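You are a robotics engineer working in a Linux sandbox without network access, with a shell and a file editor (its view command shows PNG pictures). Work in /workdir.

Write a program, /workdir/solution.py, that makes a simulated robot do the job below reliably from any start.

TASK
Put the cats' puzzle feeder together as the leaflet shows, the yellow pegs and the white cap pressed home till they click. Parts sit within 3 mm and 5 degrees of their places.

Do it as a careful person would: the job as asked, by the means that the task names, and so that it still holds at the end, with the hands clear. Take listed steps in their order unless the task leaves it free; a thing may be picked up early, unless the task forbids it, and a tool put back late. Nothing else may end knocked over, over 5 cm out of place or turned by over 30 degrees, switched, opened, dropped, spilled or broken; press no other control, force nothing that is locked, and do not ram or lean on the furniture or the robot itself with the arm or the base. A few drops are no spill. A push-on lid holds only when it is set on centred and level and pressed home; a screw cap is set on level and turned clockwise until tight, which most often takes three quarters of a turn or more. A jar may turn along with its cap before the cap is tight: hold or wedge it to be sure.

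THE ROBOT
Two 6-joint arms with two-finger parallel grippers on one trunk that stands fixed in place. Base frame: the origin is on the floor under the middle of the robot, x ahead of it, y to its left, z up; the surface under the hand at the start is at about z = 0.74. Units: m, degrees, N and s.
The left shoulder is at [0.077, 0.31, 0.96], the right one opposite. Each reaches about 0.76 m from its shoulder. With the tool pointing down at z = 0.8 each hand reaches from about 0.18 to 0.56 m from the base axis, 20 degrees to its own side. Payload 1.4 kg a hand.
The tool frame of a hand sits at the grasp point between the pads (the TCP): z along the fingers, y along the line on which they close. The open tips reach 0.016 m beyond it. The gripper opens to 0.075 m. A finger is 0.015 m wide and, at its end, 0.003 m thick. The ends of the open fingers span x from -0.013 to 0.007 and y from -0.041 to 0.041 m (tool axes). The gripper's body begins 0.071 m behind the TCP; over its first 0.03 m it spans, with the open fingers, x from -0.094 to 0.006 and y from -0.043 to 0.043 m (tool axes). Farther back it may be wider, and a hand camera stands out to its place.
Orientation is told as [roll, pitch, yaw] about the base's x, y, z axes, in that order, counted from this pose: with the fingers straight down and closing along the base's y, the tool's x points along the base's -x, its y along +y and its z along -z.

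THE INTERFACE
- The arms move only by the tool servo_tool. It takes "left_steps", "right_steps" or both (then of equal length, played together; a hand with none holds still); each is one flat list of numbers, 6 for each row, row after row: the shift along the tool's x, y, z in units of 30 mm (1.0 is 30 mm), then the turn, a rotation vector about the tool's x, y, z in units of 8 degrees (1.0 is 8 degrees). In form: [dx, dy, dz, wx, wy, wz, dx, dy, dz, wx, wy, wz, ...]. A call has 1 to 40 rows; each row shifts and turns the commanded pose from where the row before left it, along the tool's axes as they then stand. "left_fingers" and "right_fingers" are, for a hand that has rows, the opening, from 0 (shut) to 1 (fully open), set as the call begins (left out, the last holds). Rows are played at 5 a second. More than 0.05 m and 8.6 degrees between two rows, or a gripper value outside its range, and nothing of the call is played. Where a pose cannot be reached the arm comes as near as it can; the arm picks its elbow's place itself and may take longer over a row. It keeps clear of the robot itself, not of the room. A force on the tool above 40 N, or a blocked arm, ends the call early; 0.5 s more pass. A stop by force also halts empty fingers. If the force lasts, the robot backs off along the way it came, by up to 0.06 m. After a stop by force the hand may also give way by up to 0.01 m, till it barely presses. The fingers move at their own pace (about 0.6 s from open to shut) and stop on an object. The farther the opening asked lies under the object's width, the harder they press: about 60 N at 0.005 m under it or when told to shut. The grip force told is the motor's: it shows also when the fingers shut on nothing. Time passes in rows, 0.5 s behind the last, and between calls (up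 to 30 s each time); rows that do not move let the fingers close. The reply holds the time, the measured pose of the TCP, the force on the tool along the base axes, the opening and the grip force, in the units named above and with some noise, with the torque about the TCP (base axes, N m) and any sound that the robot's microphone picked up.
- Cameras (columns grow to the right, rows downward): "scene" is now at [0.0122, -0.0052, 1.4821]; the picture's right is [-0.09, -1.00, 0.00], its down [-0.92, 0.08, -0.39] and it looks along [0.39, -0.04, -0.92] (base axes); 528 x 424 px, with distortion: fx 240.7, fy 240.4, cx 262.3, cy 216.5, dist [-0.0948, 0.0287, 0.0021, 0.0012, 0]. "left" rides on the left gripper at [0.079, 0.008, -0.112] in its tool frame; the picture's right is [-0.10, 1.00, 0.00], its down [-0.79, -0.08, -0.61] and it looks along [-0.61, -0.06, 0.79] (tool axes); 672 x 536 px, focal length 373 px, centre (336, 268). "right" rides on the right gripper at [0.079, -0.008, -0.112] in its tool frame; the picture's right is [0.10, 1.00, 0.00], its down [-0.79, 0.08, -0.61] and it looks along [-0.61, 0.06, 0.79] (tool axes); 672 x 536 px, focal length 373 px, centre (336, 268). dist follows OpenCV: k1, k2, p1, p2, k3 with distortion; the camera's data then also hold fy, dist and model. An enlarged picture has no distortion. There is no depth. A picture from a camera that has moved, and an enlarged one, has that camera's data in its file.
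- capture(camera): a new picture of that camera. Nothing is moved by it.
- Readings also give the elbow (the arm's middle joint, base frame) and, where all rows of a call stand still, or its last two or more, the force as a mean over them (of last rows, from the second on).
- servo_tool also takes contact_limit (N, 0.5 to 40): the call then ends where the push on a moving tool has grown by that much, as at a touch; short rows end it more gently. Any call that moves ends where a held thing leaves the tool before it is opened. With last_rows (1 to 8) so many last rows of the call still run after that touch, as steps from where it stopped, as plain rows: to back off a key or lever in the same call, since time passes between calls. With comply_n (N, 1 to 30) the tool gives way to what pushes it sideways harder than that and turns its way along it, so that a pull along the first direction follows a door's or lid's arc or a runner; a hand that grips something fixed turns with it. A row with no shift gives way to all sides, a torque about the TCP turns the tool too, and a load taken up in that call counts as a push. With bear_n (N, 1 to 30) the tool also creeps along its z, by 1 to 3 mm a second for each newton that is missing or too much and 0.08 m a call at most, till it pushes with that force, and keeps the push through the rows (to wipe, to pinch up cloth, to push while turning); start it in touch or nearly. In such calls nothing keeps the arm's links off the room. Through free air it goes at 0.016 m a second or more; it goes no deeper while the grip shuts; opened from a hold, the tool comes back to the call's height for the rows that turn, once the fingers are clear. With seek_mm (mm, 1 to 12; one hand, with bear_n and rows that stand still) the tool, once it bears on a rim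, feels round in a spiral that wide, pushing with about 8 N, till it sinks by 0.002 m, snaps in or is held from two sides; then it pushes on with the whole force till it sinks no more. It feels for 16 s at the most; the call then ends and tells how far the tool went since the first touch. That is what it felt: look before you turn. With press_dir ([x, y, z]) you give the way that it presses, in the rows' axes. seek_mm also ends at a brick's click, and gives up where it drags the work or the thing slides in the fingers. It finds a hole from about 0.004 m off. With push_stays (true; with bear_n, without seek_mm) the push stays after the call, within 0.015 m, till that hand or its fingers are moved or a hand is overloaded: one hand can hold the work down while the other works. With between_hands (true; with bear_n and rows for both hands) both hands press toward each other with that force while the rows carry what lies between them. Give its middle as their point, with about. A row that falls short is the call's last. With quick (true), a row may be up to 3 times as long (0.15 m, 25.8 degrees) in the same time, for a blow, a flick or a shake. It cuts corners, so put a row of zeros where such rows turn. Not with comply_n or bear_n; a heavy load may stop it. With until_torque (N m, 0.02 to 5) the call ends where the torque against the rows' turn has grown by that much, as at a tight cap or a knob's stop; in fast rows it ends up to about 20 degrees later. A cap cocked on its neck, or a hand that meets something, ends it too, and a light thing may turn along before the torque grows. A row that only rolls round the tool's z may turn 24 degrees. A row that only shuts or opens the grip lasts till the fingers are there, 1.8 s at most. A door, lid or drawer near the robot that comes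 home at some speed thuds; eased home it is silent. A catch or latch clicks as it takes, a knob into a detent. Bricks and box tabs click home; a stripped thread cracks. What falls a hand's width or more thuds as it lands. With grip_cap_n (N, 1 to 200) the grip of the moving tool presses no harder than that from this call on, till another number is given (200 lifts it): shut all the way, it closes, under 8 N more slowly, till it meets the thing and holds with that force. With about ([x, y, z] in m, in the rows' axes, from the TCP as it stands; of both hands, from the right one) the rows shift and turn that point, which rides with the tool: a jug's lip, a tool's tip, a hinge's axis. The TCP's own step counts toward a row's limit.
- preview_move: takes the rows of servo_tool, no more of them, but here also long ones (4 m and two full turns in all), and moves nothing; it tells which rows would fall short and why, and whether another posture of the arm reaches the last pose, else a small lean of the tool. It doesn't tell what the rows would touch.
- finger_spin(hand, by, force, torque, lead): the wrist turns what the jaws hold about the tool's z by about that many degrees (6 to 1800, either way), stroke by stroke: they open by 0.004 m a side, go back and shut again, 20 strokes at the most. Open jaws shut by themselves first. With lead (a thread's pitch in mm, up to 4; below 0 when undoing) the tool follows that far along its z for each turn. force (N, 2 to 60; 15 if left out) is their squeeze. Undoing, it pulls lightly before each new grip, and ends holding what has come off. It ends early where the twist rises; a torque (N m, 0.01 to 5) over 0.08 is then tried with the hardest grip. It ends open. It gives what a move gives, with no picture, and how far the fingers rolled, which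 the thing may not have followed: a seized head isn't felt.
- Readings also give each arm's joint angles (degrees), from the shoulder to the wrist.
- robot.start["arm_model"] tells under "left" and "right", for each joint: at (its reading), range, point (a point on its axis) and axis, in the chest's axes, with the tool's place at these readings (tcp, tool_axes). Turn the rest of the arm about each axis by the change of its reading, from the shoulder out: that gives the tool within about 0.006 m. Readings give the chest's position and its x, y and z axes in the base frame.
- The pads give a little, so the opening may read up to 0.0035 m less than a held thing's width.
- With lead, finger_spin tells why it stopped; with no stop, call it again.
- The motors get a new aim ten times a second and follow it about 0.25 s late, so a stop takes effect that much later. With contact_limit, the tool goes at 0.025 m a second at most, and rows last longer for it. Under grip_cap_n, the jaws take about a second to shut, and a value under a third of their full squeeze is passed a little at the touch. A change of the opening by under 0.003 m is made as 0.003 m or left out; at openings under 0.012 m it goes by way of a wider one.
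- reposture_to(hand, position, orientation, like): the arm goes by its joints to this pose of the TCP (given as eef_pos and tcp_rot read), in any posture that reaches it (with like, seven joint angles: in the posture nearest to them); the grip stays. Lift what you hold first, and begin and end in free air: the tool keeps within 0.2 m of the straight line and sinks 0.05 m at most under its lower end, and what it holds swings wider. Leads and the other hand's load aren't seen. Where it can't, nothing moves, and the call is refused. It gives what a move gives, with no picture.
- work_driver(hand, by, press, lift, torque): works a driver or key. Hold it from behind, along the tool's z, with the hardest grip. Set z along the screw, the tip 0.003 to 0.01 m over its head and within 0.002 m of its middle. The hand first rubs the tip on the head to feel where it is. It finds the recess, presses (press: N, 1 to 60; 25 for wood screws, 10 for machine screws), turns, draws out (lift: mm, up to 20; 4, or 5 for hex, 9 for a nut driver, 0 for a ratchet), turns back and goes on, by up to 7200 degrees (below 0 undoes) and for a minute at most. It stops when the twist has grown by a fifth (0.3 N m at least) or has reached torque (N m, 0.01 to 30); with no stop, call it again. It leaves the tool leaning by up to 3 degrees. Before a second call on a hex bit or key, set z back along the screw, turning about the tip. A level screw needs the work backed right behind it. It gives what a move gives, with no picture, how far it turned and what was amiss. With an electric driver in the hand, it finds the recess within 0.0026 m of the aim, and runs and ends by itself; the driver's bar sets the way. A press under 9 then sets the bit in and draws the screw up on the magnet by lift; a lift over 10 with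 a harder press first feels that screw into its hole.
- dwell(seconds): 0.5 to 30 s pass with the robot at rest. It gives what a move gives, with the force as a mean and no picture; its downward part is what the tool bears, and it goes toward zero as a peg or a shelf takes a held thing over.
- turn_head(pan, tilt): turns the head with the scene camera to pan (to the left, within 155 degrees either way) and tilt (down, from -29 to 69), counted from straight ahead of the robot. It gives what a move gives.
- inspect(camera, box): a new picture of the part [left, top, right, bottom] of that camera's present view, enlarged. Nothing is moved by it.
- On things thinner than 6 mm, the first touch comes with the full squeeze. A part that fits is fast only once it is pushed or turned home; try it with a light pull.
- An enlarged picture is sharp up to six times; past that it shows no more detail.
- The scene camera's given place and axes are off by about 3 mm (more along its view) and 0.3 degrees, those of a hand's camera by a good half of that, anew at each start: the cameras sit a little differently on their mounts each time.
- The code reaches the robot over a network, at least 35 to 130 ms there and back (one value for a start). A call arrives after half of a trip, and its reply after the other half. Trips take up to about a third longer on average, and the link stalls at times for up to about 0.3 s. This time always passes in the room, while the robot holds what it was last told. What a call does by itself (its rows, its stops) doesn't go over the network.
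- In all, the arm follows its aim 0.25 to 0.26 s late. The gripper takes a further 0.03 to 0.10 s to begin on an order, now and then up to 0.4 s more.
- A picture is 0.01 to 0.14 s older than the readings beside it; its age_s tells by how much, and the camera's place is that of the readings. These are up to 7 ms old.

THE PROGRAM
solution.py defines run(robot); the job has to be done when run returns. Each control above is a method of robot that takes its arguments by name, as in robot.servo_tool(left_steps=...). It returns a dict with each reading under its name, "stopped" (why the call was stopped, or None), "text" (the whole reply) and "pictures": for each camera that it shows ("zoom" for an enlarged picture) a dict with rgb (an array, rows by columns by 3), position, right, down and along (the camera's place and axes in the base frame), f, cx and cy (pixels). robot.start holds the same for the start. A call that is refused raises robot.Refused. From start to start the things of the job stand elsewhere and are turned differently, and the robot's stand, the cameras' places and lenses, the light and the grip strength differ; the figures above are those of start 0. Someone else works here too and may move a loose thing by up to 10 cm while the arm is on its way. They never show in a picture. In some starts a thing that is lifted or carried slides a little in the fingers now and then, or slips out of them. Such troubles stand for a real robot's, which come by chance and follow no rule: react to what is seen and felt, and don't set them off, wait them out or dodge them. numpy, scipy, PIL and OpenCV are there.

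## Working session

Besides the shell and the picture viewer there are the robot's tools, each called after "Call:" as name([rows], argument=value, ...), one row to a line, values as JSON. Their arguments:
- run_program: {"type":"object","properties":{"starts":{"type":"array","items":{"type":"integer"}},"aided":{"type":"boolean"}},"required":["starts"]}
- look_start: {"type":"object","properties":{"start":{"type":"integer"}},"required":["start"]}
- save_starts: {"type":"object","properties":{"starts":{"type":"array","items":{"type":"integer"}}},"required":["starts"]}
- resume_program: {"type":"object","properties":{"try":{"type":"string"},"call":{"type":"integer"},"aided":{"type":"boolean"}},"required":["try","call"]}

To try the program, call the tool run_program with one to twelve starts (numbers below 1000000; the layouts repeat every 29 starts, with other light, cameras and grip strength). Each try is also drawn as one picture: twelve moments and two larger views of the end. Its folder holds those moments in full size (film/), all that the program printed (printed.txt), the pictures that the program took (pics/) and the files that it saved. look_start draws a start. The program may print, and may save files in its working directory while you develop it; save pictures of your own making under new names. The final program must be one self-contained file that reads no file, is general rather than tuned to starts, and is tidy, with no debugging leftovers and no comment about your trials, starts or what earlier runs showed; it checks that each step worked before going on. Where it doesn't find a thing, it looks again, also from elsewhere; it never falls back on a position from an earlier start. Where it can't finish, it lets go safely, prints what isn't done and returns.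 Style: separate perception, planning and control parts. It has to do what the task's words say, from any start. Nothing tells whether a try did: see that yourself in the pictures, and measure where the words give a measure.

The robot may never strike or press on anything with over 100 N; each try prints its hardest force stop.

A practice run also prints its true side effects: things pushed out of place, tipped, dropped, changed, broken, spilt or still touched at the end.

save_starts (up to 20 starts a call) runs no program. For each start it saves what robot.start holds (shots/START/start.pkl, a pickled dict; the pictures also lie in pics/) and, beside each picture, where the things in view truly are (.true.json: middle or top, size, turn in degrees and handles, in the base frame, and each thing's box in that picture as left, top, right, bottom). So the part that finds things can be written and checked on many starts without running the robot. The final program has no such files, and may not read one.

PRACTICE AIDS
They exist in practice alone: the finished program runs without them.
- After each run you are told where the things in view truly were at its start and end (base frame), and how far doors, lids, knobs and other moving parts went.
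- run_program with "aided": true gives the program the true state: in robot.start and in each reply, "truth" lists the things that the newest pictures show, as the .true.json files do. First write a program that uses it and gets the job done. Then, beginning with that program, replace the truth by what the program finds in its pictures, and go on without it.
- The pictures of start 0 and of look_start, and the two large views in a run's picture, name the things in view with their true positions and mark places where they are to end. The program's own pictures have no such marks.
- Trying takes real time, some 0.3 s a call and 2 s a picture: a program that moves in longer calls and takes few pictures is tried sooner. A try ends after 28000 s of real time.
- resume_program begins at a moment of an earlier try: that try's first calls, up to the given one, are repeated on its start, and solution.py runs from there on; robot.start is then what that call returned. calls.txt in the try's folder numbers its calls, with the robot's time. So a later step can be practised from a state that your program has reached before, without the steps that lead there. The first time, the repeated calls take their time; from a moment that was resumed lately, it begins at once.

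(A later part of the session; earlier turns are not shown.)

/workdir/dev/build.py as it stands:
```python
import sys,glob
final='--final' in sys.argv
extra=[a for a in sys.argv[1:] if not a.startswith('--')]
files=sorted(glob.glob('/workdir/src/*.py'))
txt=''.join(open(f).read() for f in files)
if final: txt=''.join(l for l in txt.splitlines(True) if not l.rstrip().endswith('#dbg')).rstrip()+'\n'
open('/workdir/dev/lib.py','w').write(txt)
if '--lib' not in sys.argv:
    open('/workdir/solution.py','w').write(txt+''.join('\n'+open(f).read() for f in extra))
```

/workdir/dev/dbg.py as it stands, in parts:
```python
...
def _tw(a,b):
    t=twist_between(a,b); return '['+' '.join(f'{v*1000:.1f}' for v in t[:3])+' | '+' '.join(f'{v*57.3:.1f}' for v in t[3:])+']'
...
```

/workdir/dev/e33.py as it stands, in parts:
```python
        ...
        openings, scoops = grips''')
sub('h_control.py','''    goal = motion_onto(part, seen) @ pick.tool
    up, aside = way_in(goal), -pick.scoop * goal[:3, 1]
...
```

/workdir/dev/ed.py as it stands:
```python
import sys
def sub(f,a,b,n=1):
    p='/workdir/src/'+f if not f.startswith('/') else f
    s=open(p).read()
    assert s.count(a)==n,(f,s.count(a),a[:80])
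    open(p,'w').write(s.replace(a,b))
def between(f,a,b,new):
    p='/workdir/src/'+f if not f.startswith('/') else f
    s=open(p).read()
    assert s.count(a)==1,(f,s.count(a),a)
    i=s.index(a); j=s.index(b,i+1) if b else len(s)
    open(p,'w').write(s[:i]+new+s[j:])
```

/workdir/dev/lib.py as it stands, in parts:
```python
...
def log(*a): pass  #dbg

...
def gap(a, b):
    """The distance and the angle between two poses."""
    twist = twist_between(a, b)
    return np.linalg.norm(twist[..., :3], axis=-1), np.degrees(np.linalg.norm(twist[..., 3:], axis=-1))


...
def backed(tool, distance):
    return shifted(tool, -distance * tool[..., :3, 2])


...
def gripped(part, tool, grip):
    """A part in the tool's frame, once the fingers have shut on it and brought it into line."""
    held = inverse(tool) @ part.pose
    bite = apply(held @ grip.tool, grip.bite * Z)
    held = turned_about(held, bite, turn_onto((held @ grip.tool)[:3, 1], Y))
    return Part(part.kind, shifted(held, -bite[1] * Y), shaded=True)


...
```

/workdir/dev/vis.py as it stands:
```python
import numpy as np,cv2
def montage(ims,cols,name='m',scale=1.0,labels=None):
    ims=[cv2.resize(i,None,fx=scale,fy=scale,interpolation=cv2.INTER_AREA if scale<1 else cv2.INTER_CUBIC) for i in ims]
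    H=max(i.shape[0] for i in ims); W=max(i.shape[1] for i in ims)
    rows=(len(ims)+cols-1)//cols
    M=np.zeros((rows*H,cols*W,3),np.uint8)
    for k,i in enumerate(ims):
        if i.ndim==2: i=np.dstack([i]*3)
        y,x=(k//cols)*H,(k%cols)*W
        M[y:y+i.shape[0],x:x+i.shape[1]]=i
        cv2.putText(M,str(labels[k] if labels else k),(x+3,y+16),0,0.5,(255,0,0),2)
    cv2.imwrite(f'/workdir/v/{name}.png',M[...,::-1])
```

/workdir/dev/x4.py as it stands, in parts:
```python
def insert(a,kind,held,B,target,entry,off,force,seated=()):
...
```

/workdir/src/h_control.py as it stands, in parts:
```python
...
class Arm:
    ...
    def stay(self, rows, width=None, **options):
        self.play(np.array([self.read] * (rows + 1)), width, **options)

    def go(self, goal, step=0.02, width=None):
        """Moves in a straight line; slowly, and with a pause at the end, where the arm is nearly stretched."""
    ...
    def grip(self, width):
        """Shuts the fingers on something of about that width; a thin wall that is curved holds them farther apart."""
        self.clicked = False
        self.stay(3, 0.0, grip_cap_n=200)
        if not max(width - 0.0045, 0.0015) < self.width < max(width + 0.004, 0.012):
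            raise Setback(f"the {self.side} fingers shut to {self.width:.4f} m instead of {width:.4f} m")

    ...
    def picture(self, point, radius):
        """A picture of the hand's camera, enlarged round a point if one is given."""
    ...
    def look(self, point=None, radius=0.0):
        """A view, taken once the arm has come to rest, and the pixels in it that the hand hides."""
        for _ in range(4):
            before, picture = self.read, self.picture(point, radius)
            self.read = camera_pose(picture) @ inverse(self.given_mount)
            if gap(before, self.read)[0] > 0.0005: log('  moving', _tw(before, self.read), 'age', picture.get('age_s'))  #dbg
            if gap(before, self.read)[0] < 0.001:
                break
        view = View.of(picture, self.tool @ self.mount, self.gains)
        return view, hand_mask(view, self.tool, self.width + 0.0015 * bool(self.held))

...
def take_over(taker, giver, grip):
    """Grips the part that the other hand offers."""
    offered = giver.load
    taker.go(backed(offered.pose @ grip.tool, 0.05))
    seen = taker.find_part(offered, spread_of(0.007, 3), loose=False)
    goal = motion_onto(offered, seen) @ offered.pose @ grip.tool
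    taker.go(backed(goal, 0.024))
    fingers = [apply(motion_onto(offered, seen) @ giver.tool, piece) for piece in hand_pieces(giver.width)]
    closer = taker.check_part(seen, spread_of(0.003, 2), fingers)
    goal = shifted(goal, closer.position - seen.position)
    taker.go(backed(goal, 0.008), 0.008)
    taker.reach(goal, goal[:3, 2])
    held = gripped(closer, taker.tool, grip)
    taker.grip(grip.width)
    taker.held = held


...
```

```bash
cd /workdir && grep -n -B8 -A3 "SETBACK" runs/046_start2136/log.txt | cut -c1-190 | head -80
```

```text
358-464   held peg [0.1 -0.0 -0.2 | 0.0 0.0 0.2] score 0.90
359-466   moving [-0.8 -2.5 2.2 | 0.1 -0.1 -0.1] age 0.02
360-467   part peg [0.9 -9.6 -3.1] turn 1.98 score 0.85
361-469   moving [-0.8 -2.6 1.9 | 0.1 -0.1 -0.1] age 0.03
362-470   check peg [0.2 -1.1 -0.3] turn 2.77 score 0.69
363-471     go l [1.0 2.4 -1.3 | 0.2 0.2 0.3] w 31.30
364-472     go l [0.5 -0.6 -0.6 | 0.1 0.0 0.1] w 31.30
365-472   reached l [0.7 -2.5 -1.2 | 0.3 0.2 0.4] along 2.82
366:473 SETBACK the left fingers shut to 0.0259 m instead of 0.0150 m
367-474   let go z 131.70
368-488   moving [0.8 -0.6 0.3 | 0.1 -0.0 0.1] age 0.02
369-489   held peg [0.1 -0.1 -0.0 | 0.0 0.2 0.3] score 0.90
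--
391-528   held peg [0.5 -0.1 -0.6 | -0.0 0.0 0.0] score 0.89
392-530   moving [-1.0 -3.1 2.2 | 0.1 -0.1 -0.1] age 0.03
393-531   part peg [1.0 -8.8 -2.6] turn 1.93 score 0.87
394-533   moving [-0.8 -2.4 1.9 | 0.1 -0.1 -0.0] age 0.04
395-534   check peg [0.1 -1.0 -0.4] turn 2.38 score 0.72
396-535     go l [0.6 3.6 -1.6 | -0.2 0.3 0.1] w 31.00
397-536     go l [0.1 -0.1 0.5 | 0.1 0.0 0.1] w 31.00
398-536   reached l [0.3 -2.0 -0.2 | -0.1 0.3 0.2] along 1.97
399:537 SETBACK the left fingers shut to 0.0259 m instead of 0.0150 m
400-538   let go z 134.84
401-552   moving [0.9 -1.0 0.9 | -0.1 0.0 -0.0] age 0.05
402-553   held peg [-0.0 0.1 0.4 | 0.0 0.2 0.0] score 0.90
--
424-592   held peg [0.5 -0.0 -1.1 | -0.1 0.2 0.0] score 0.88
425-594   moving [-0.8 -2.5 2.0 | 0.1 -0.1 -0.1] age 0.04
426-595   part peg [0.3 -8.0 -2.9] turn 1.78 score 0.87
427-597   moving [-0.6 -2.4 1.9 | 0.1 -0.1 -0.0] age 0.04
428-598   check peg [0.3 -0.7 0.1] turn 2.68 score 0.75
429-599     go l [0.5 2.0 -2.2 | -0.1 0.2 0.1] w 30.60
430-600     go l [1.0 -0.1 0.4 | -0.0 -0.1 -0.0] w 30.60
431-600   reached l [1.3 -2.0 -0.2 | -0.1 0.1 0.1] along 2.05
432:601 SETBACK the left fingers shut to 0.0256 m instead of 0.0150 m
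433-602   let go z 134.00
434-616   moving [0.5 -0.8 0.2 | 0.0 0.0 0.0] age 0.02
435-616   held peg [0.0 0.0 0.3 | 0.0 0.5 -0.1] score 0.90
--
504-709   moving [0.3 -0.6 -0.0 | 0.0 -0.0 -0.1] age 0.03
505-709   part peg [-2.3 -4.2 -1.6] turn 0.70 score 0.98
506-709   learn True [-2.3 -4.2 -1.6] sigma [4.0 4.0 3.6] chi 1.61
507-711   check peg [-0.5 -1.5 -1.2] turn 0.29 score 0.94
508-712     go r [1.6 0.3 2.4 | -0.1 -0.2 -0.0] w 25.20
509-713     go r [2.6 -2.9 11.3 | -0.7 -0.3 0.0] w 25.20
510-714     go r [2.3 -2.1 9.0 | -0.3 -0.5 0.3] w 25.60
511-714   reached r [2.3 -2.1 8.0 | -0.9 -0.8 -0.0] along -7.99
512:714 SETBACK the fingers have landed on something beside the peg
513-715   let go z 31.92
514-716     go r [-7.7 1.7 -32.0 | -0.1 1.5 0.1] w 41.40
515-726 SURVEY real 1245 cpu 128 sim 800 [374.4 -4.3] 22.30 seated 8 loose 5 trays 4
--
592-828   part peg [-1.7 -4.2 -1.6] turn 2.03 score 0.99
593-828   learn True [-1.7 -4.2 -1.6] sigma [4.4 4.4 3.8] chi 1.25
594-830   moving [0.4 -2.0 -0.1 | 0.1 0.1 0.0] age 0.03
595-831   check peg [-0.9 -1.0 0.3] turn 0.49 score 0.95
596-832     go r [-0.8 3.5 -0.4 | -0.1 -0.0 0.0] w 30.60
597-833     go r [-0.6 1.2 1.7 | 0.1 -0.1 -0.1] w 30.60
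598-833   reached r [-0.6 1.2 -0.3 | 0.1 -0.4 0.1] along 0.25
599-834   grip 14.80
600:835 SETBACK the peg slipped out
601-836   let go z 57.12
602-846 SURVEY real 1428 cpu 154 sim 935 [374.4 -4.4] 22.31 seated 9 loose 4 trays 4
603-846 PICK peg [371.7 -403.4 747.8] t 90.40 merit -0.03 right r0.33 tilt5 spin-40 lean-3 m46 el114 (0, 0, -9, 0, 9, 0, 10, -85, 0) w16+14 scoop0
```

```bash
cd /workdir && sed -n '345,366p;372,390p;436,475p' runs/046_start2136/log.txt | grep -v moving | cut -c1-200; grep -B14 "631 SETBACK" runs/046_start2132/log.txt | grep -v moving | cut -c1-200; cd dev && python3 lk.py 046_start2136 464 467 470
```

```text
448   part peg [-2.1 -4.3 -5.2] turn 1.23 score 0.98
448   learn True [-2.1 -4.3 -5.2] sigma [5.0 4.7 4.2] chi 2.18
451   check peg [0.1 0.0 -0.2] turn 0.11 score 0.93
452     go r [0.3 0.3 -0.3 | -0.1 0.1 -0.0] w 30.20
453     go r [0.4 0.1 3.2 | 0.1 -0.1 -0.1] w 30.20
454     go r [0.4 0.3 2.2 | -0.1 -0.1 0.1] w 30.20
454   reached r [0.4 0.3 1.2 | -0.2 -0.1 -0.0] along -1.16
455   grip 14.40
458   held peg [2.0 0.2 -0.8 | -0.1 0.8 -0.7] score 0.90
458 ONWARD Handover -1.44 right r0.42 tilt56 spin50 lean35 m41 el134 left r0.41 tilt73 spin-45 lean-54 m32 el143
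464   held peg [0.1 -0.0 -0.2 | 0.0 0.0 0.2] score 0.90
467   part peg [0.9 -9.6 -3.1] turn 1.98 score 0.85
470   check peg [0.2 -1.1 -0.3] turn 2.77 score 0.69
471     go l [1.0 2.4 -1.3 | 0.2 0.2 0.3] w 31.30
472     go l [0.5 -0.6 -0.6 | 0.1 0.0 0.1] w 31.30
472   reached l [0.7 -2.5 -1.2 | 0.3 0.2 0.4] along 2.82
473 SETBACK the left fingers shut to 0.0259 m instead of 0.0150 m
495   let go z 18.36
497   let go z 62.50
507 SURVEY real 881 cpu 93 sim 518 [374.4 -4.4] 22.29 seated 7 loose 6 trays 4
507 PICK peg [296.9 147.1 747.6] t 90.12 merit -0.01 right r0.49 tilt15 spin-2 lean-0 m24 el69 (0, 0, -9, 0, 9, 0, 10, 105, 0) w16+14 scoop0
511   part peg [-2.3 6.3 -2.2] turn 1.42 score 0.95
511   learn True [-2.3 6.3 -2.2] sigma [3.8 3.9 3.6] chi 3.40
514   check peg [-0.7 0.1 1.3] turn 0.56 score 0.94
515     go r [2.2 0.3 1.3 | 0.1 -0.1 0.1] w 30.20
516     go r [1.8 -0.6 2.7 | -0.0 -0.0 -0.1] w 30.20
517     go r [1.4 -0.3 2.0 | 0.0 -0.1 -0.0] w 30.20
517   reached r [1.4 -0.3 1.0 | 0.2 -0.3 -0.0] along -0.96
518   grip 14.40
519     go r [-0.6 -4.5 -12.3 | -0.9 0.4 -0.1] w 14.40
522   held peg [0.1 0.3 0.8 | -0.1 0.6 -1.1] score 0.90
522 ONWARD Handover -1.29 right r0.42 tilt56 spin50 lean35 m41 el134 left r0.41 tilt74 spin-44 lean-54 m32 el143
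620   press 2 3 False z 18.72
621   eased z 19.55
622   let go z 19.94
624   let go z 65.97
634 SURVEY real 1102 cpu 112 sim 690 [374.4 -4.4] 22.29 seated 7 loose 6 trays 4
634 PICK peg [295.1 149.0 747.7] t 89.90 merit -0.02 right r0.50 tilt15 spin13 lean3 m24 el69 (0, 0, -9, 0, 9, 0, 10, 105, 0) w16+14 scoop0
638   part peg [-0.2 2.5 -2.1] turn 1.64 score 0.96
638   learn True [-0.2 2.5 -2.1] sigma [3.5 3.5 3.4] chi 0.88
642   check peg [-0.6 -0.2 1.2] turn 0.82 score 0.94
643     go r [3.2 -1.3 -1.4 | -0.1 0.0 0.0] w 30.20
644     go r [1.3 -1.1 3.6 | -0.2 0.0 0.1] w 30.20
645     go r [0.4 -0.7 2.3 | -0.0 -0.0 0.0] w 30.20
645   reached r [0.4 -0.7 1.3 | -0.5 -0.0 0.3] along -1.35
646   grip 14.40
647     go r [-1.2 -2.5 -13.4 | -0.7 0.4 0.1] w 14.40
650   held peg [-0.6 -0.0 0.1 | -0.0 0.8 0.3] score 0.90
650 ONWARD Handover -1.23 right r0.42 tilt56 spin50 lean35 m41 el134 left r0.41 tilt73 spin-45 lean-55 m33 el142
656   held peg [0.2 -0.0 -0.8 | -0.1 -0.5 -0.1] score 0.84
659   part peg [0.2 -5.3 -3.3] turn 0.55 score 0.88
662   check peg [0.7 -0.1 0.7] turn 0.34 score 0.64
663     go l [-0.2 3.6 -1.5 | 0.1 0.4 0.2] w 30.60
664     go l [0.2 -0.4 -0.3 | -0.0 -0.1 -0.0] w 30.60
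664   reached l [0.4 -2.3 -0.9 | 0.0 0.3 0.2] along 2.45
665   grip 13.30
666   let go z 123.46
671   held peg [1.3 -0.3 -2.0 | -0.2 0.6 0.2] score 0.90
674   held peg [0.6 0.0 -0.7 | -0.1 -1.3 0.1] score 0.92
675   board [0.3 -1.2 0.7 | -0.1 -0.0 -0.0] share 0.87
677   held peg [0.1 0.0 -0.1 | 0.1 0.0 0.0] score 0.92
613     go r [-3.2 0.8 -13.0 | 0.1 0.5 0.2] w 14.30
616   held peg [0.1 0.3 -1.1 | 0.0 0.7 -0.4] score 0.90
616 ONWARD Handover -1.16 right r0.42 tilt56 spin50 lean35 m41 el134 left r0.41 tilt64 spin-49 lean-44 m36 el139
622   held peg [0.3 -0.1 -0.5 | 0.0 0.2 0.1] score 0.87
625   part peg [0.1 -7.7 1.2] turn 0.61 score 0.90
628   check peg [0.1 -0.3 1.0] turn 1.66 score 0.71
629     go l [-1.3 2.5 -0.2 | -0.0 0.2 -0.2] w 30.00
630     go l [0.3 -0.6 -0.2 | 0.1 -0.1 0.1] w 30.00
630   reached l [0.6 -2.3 -1.0 | 0.0 0.2 -0.1] along 2.61
631 SETBACK the left fingers shut to 0.0240 m instead of 0.0150 m
```

View /workdir/v/m.png

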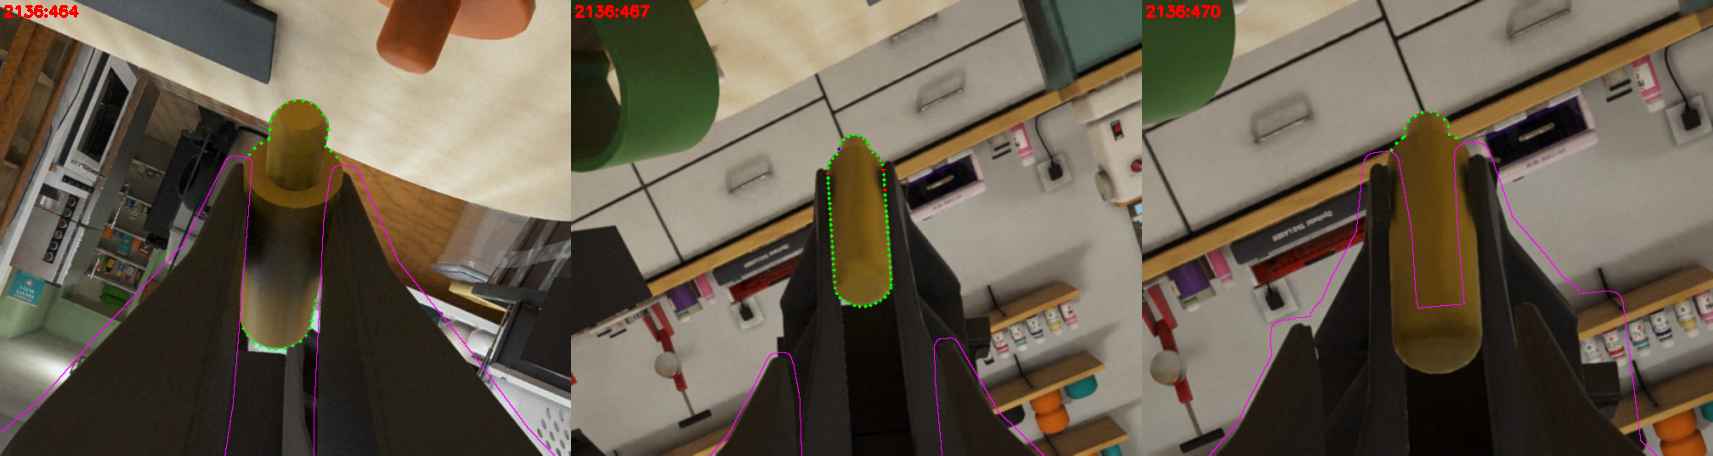

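```bash
cd /workdir && grep -c "ONWARD Handover" runs/04[0-6]_*/log.txt | awk -F: '{s+=$2} END{print "handovers",s}'; grep -H "SETBACK" runs/04[0-6]_*/log.txt | sed -e 's/.*SETBACK //' -e 's/[0-9]\+/N/g' -e 's/left\|right/S/g' | cut -c1-90 | sort | uniq -c | sort -rn; grep -H "fingers shut to 0.02" runs/04[0-6]_*/log.txt; grep -n "class Handover" -A12 src/g_planning.py; grep -n "def handover" -A48 src/g_planning.py
```

```text
handovers 272
     27 the S arm was stopped: stopped in row N (S hand): the force on the tool passed its limit a
     13 the S fingers shut to N.N m instead of N.N m
     13 the S arm was stopped: stopped in row N (S hand): the held thing S the tool; the commanded
     12 the S hand doesn't see the peg where it was
     11 no peg is to be seen
      9 no peg can be reached
      7 the peg slipped out
      7 the S hand doesn't see the board where it was
      6 the S hand doesn't see the cup where it was
      4 the fingers have landed on something beside the peg
      3 the S arm doesn't reach that far
      2 the tunnel has moved
      2 the tunnel can't be seated as it is held
      2 the peg has moved
      2 the lid has moved
      1 the tunnel slipped out
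      1 the peg hasn't clicked
      1 the peg doesn't go in
      1 the cup has moved
      1 the cup can't be seated as it is held
      1 the cap doesn't go in
      1 the S hand doesn't see the tunnel where it was
      1 the S hand doesn't see the lid where it was
      1 it isn't clear how the peg lies
runs/042_start2020/log.txt:422 SETBACK the left fingers shut to 0.0244 m instead of 0.0150 m
runs/046_start2132/log.txt:631 SETBACK the left fingers shut to 0.0240 m instead of 0.0150 m
runs/046_start2136/log.txt:473 SETBACK the left fingers shut to 0.0259 m instead of 0.0150 m
runs/046_start2136/log.txt:537 SETBACK the left fingers shut to 0.0259 m instead of 0.0150 m
runs/046_start2136/log.txt:601 SETBACK the left fingers shut to 0.0256 m instead of 0.0150 m
312:class Handover(Move):
313-    """The pose in which the held part is offered, and how the other hand takes it."""
314-    taking: Pick = None
315-
316-
317-def best_of(sort, side, merits, tools):
318-    return sort(merits.max(), side, tools[np.argmax(merits)]) if len(merits) else sort()
319-
320-
321-def by_merit(move):
322-    return move.merit
323-
324-
431:    def handover(self, side, held, width):
432-        """How a hand passes the part that it holds to the other hand."""
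433-        taker = other_side(side)
434-        grips = self.seating_grips(taker)
435-        giver = KDTree(np.vstack([hand_points(width), hand_points(width + RELEASE)]))
436-        takings = []
437-        for grip in grips:
438-            tool, points = held.pose @ grip.tool, hand_points(grip.width + RELEASE)
439-            swept = apply(backed(tool, np.array([[0], [0.03]])), points)
440-            space = giver.query(swept, distance_upper_bound=0.012)[0].min()
441-            if space > 0.005 and not touches(self.kind, grip.tool, hand_points(grip.width + 0.009)):
442-                takings.append(Pick(grip.merit - 0.8 * ramp(space, 0.012, 0.005), taker, tool, held, grip,
443-                                    min(grip.width + RELEASE, OPEN)))
444-        tilt, spin, lean = np.mgrid[-15:76:15, -105:106:15, 0:76:15].reshape(3, -1)
445-        offers = np.concatenate([pose(rot(X, -lean * SIDE[side]) @ facing(side, np.array(point), tilt, spin), point)
446-                                 for point in self.MEETINGS]) @ pose(position=-held.position)
447-        merits = self.meeting_merit(side, offers, width)
448-        offers, merits = offers[merits > NO_WAY / 2], merits[merits > NO_WAY / 2]
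449-        best = Handover()
450-        for taking in sorted(takings, key=by_merit, reverse=True)[:24]:
451-            totals = merits + taking.merit - self.handover_cost
452-            hopeful = totals > best.merit
453-            totals[hopeful] += self.meeting_merit(taker, offers[hopeful] @ taking.tool, taking.opening)
454-            if totals.max(initial=NO_WAY) > max(best.merit, NO_WAY / 2):
455-                best = Handover(totals.max(), side, offers[np.argmax(totals)], taking)
456-        return best
457-
458-    def meeting_merit(self, side, tools, width):
459-        """Rates a hand's poses for a handover: within easy reach, low, and with its wrist on its own side."""
460-        margin = np.minimum(solve_arm(tools, side)[1], solve_arm(backed(tools, 0.06), side)[1])
461-        outward = apply(tools, (-0.04, 0, -0.17))[:, 1] * SIDE[side]
462-        merits = np.where((margin > 9) & (outward > 0.04) & (tools[:, 2, 2] < 0), 0.0, NO_WAY)
463-        fit = merits == 0
464-        merits[fit] = (room_merit(self.relief.room(tools[fit], hand_points(width)[::7], 0.02) - 0.02, 0.02)
465-                       - 0.5 * ramp(margin[fit], 25, 9) ** 2 - 0.3 * ramp(outward[fit], 0.12, 0.04)
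466-                       - 2 * (tools[fit, 2, 3] - 0.85) + room_merit(trunk_room(tools[fit]) - 0.02, 0.02))
467-        return merits
468-
469-    def free_spots(self, side):
470-        """Clear places on the table, and how well they suit the hand that is to pick the part up again."""
471-        server = max(SIDE, key=lambda s: self.seating_grips(s).merit.max(initial=NO_WAY))
472-        fetcher = other_side(server) if self.kind is PEG else server
473-        spots = np.array(list(itertools.product(np.arange(0.27, 0.55, 0.025), np.arange(-0.5, 0.51, 0.025), [TABLE])))
474-        inland = [cv2.pointPolygonTest(np.float32(self.scene.table[:, :2]), spot[:2], True) for spot in spots.tolist()]
475-        merits = (-4 * np.abs(reach_to(fetcher, spots) - 0.33) - 8 * np.maximum(reach_to(side, spots) - 0.45, 0)
476-                  - 0.5 * ramp(np.array(inland), 0.13, 0.07) - 0.4 * (self.relief.above(spots, 0.08) < -0.002))
477-        crowded = self.relief.above(spots, round(self.kind.radius + 0.02, 2)) < -0.002
478-        merits[crowded | (np.array(inland) < 0.06)] = NO_WAY
479-        best = np.argsort(-merits)[:6]
```

```bash
cd /workdir && cat > dev/hs.py <<'E'
import glob,re,numpy as np,collections
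rows=collections.defaultdict(list)
num=lambda s:[float(x) for x in re.findall(r'-?\d+\.\d+',s)]
for l in sorted(glob.glob('/workdir/runs/04[0-9]_start*/log.txt')):
    L=[x for x in open(l) if 'moving' not in x]
    for i,x in enumerate(L):
        if 'ONWARD Handover' in x:
            seg=L[i+1:i+14]
            r=next((s for s in seg if 'reached' in s),None)
            if not r: continue
            j=seg.index(r)
            h=next((s for s in seg[j:] if ' held ' in s),None)
            bad=any('SETBACK' in s for s in seg[j:j+2])
            kind=next((s.split()[2] for s in seg if ' part ' in s),'?')
            rows[(l[14:17]>='046',kind)].append([num(r)[-1],*(num(h)[:3] if h and not bad else [np.nan]*3),bad])
for k,v in rows.items():
    v=np.array(v,float); print(k,len(v),'along',v[:,0].mean().round(1),v[:,0].std().round(1),'held',np.nanmean(v[:,1:4],0).round(1),np.nanstd(v[:,1:4],0).round(1),'bad',v[:,4].sum(), 'total depth',np.nanpercentile(v[:,0]-v[:,3],[5,50,95]).round(1))
E
python3 dev/hs.py; grep -n "^def gripped" -A16 src/*.py; grep -n "PEG = " -A10 src/c_things.py
```

```text
(False, 'peg') 211 along 1.9 0.6 held [ 0.6 -0.1 -0.4] [1.8 0.1 1.9] bad 1.0 total depth [-1.1  2.4  4.9]
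(False, 'tunnel') 5 along 1.9 0.5 held [ 0.5 -0.1 -0.2] [0.9 0.  0.9] bad 0.0 total depth [0.8 2.1 3.5]
(True, 'peg') 49 along 2.0 0.5 held [ 0.5 -0.2 -0.7] [2.2 0.2 2.1] bad 4.0 total depth [-0.7  2.7  6.6]
src/g_planning.py:257:def gripped(part, tool, grip):
src/g_planning.py-258-    """A part in the tool's frame, once the fingers have shut on it and brought it into line."""
src/g_planning.py-259-    held = inverse(tool) @ part.pose
src/g_planning.py-260-    bite = apply(held @ grip.tool, grip.bite * Z)
src/g_planning.py-261-    held = turned_about(held, bite, turn_onto((held @ grip.tool)[:3, 1], Y))
src/g_planning.py-262-    return Part(part.kind, shifted(held, -bite[1] * Y), shaded=True)
src/g_planning.py-263-
src/g_planning.py-264-
src/g_planning.py-265-def motion_onto(part, other):
src/g_planning.py-266-    """The motion that takes a part to another's place with the least turn that its symmetry allows."""
src/g_planning.py-267-    rotation = turn_onto(part.pose[:3, 2], other.pose[:3, 2])
src/g_planning.py-268-    if part.kind.period:
src/g_planning.py-269-        turns = other.pose[:3, :3] @ rot(Z, range(0, 360, part.kind.period)) @ part.pose[:3, :3].T
src/g_planning.py-270-        rotation = max(turns, key=np.trace)
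src/g_planning.py-271-    return pose(rotation, other.position - rotation @ part.position)
src/g_planning.py-272-
src/g_planning.py-273-
73:PEG = Kind("peg", [lathe((3.3, -29), (4.5, -27), (4.5, -17)), lathe((8, -17), (7.2, 26.8), (5.2, 29))],
74-           (49, 7, 0.58), 5e-4, 0.012, 0.0015, clicks=True)
75-SPINNER = Kind("spinner", spinner_pieces(), (219, 20, 0.45), 12e-4, 0.040, 0.002,
76-               rims=((0.0046, 0.014, 1, 1), (0.0046, -0.014, -1, 1)), period=90)
77-CAP = Kind("cap", [lathe((9, -9), (9, 7), (8.4, 8.4), (7, 9))], None, 2e-4, 0.010, 0.0015, clicks=True,
78-           rims=((0.0043, -0.009, -1, 1), (0.009, -0.009, -1, -1), (0.0085, 0.0083, 1, -1)))
79-KINDS = (CUP, LID, TUNNEL, PEG, SPINNER, CAP)
80-
81-# The board's frame lies under its middle, with x along the row of wells.
82-BOARD_HALF, BOARD_TOP = np.array([0.15, 0.10]), 0.026
83-WELLS = [(-0.09, 0.055), (0.0, 0.055), (0.09, 0.055)]
```

```bash
cd /workdir && python3 - <<'E'
import sys; sys.path.insert(0,'dev')
from ed import *
sub('h_control.py','''    held = gripped(closer, taker.tool, grip)
    taker.grip(grip.width)
    taker.held = held
''','''    opening, held = taker.width, gripped(closer, taker.tool, grip)
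    try:
        taker.grip(grip.width)
    except Setback:  # a little too far in, the fingers shut on those of the other hand
        taker.stay(2, opening)
        taker.go(backed(taker.tool, 0.006), 0.005)
        taker.grip(grip.width)
    taker.held = held
''')
sub('h_control.py','''            if gap(before, self.read)[0] > 0.0005: log('  moving', _tw(before, self.read), 'age', picture.get('age_s'))  #dbg
''','''            if gap(before, self.read)[0] > 0.005: log('  moving', _tw(before, self.read), 'age', picture.get('age_s'))  #dbg
''')
E
python3 dev/build.py dev/dbg.py; grep -B16 -A22 "^822 SETBACK" runs/046_start2143/log.txt | grep -v moving | cut -c1-170; grep -B12 -A4 "^224 SETBACK" runs/046_start2142/log.txt | grep -v moving | cut -c1-170
```

```text
812   ff 16.67 False [-0.2 -1.8 -1.5 | -0.4 -0.1 -0.1] [0, -1, 18]
813   ff 20.00 False [-1.0 -1.7 -2.0 | -0.3 -0.1 -0.1] [0, 0, 20]
814   eased z 81.30
814   after False [-0.8 -1.0 0.2 | 0.2 -0.2 -0.0] [-1, 0, -1] r 0.36
816   held cap [0.1 0.0 -0.1 | -0.0 -0.2 -0.0] score 0.87
816   depth 8.16
817   ff 15.17 False [-0.4 -2.0 -1.8 | -0.4 0.0 -0.1] [0, 0, 16]
818   ff 21.67 False [0.3 -2.9 -2.5 | -0.4 -0.1 -0.4] [-3, -2, 22]
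819   ff 26.00 False [-0.9 -3.7 -4.0 | -0.9 0.2 -0.2] [-2, -1, 25]
820     ! ['heard: snap'] None
820   shove True [-2.4 -5.8 -8.6 | -1.3 0.4 -0.3] [0, 0, 30]
821     ! ["right hand out of reach, approached as far as the arm can: row 1 (row 1: the arm would meet the robot's body; short by 0.004 m and 0.0 degrees)"] None
821   eased z 72.91
821   after True [-2.4 -5.8 -8.7 | -1.3 0.4 -0.3] [-1, -1, 30] r 0.36
822     ! ['stopped in row 1 (right hand): the force on the tool passed its limit at 40 N (the readings are from after the stop); the commanded pose is now the measured o
822 SETBACK the right arm was stopped: stopped in row 1 (right hand): the force on the tool passed its limit at 40 N (the readings are from after the stop); the commanded
823   let go z 44.03
834 SURVEY real 1405 cpu 147 sim 844 [356.6 -27.7] -176.00 seated 13 loose 0 trays 4
834 END real 1405 cpu 147 sim 844
213     go l [-0.7 1.7 -1.5 | 0.1 -0.2 0.1] w 45.10
214     go l [0.4 0.1 -0.4 | -0.1 0.0 -0.1] w 45.10
215   press 4 5 False z 49.93
217   held cup [1.1 0.1 -1.4 | -0.2 0.5 -0.1] score 0.91
218   board [-0.4 0.2 -0.5 | 0.0 0.0 0.0] share 0.85
218 landed cup foot-entry [1.2 0.3 -4.0] miss [3.5 5.8 0.0] tilt 0.31
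219   press 8 8 False z 49.96
220   eased z 51.63
222   held cup [0.1 0.0 -0.1 | -0.0 0.0 0.1] score 0.92
223   board [-0.5 -1.1 0.2 | -0.0 -0.1 -0.1] share 0.86
224 SETBACK the cup can't be seated as it is held
235   held cup [-0.4 -0.2 0.5 | 0.1 -0.1 -0.2] score 0.94
238   press 2 3 False z 27.54
239   eased z 27.25
```

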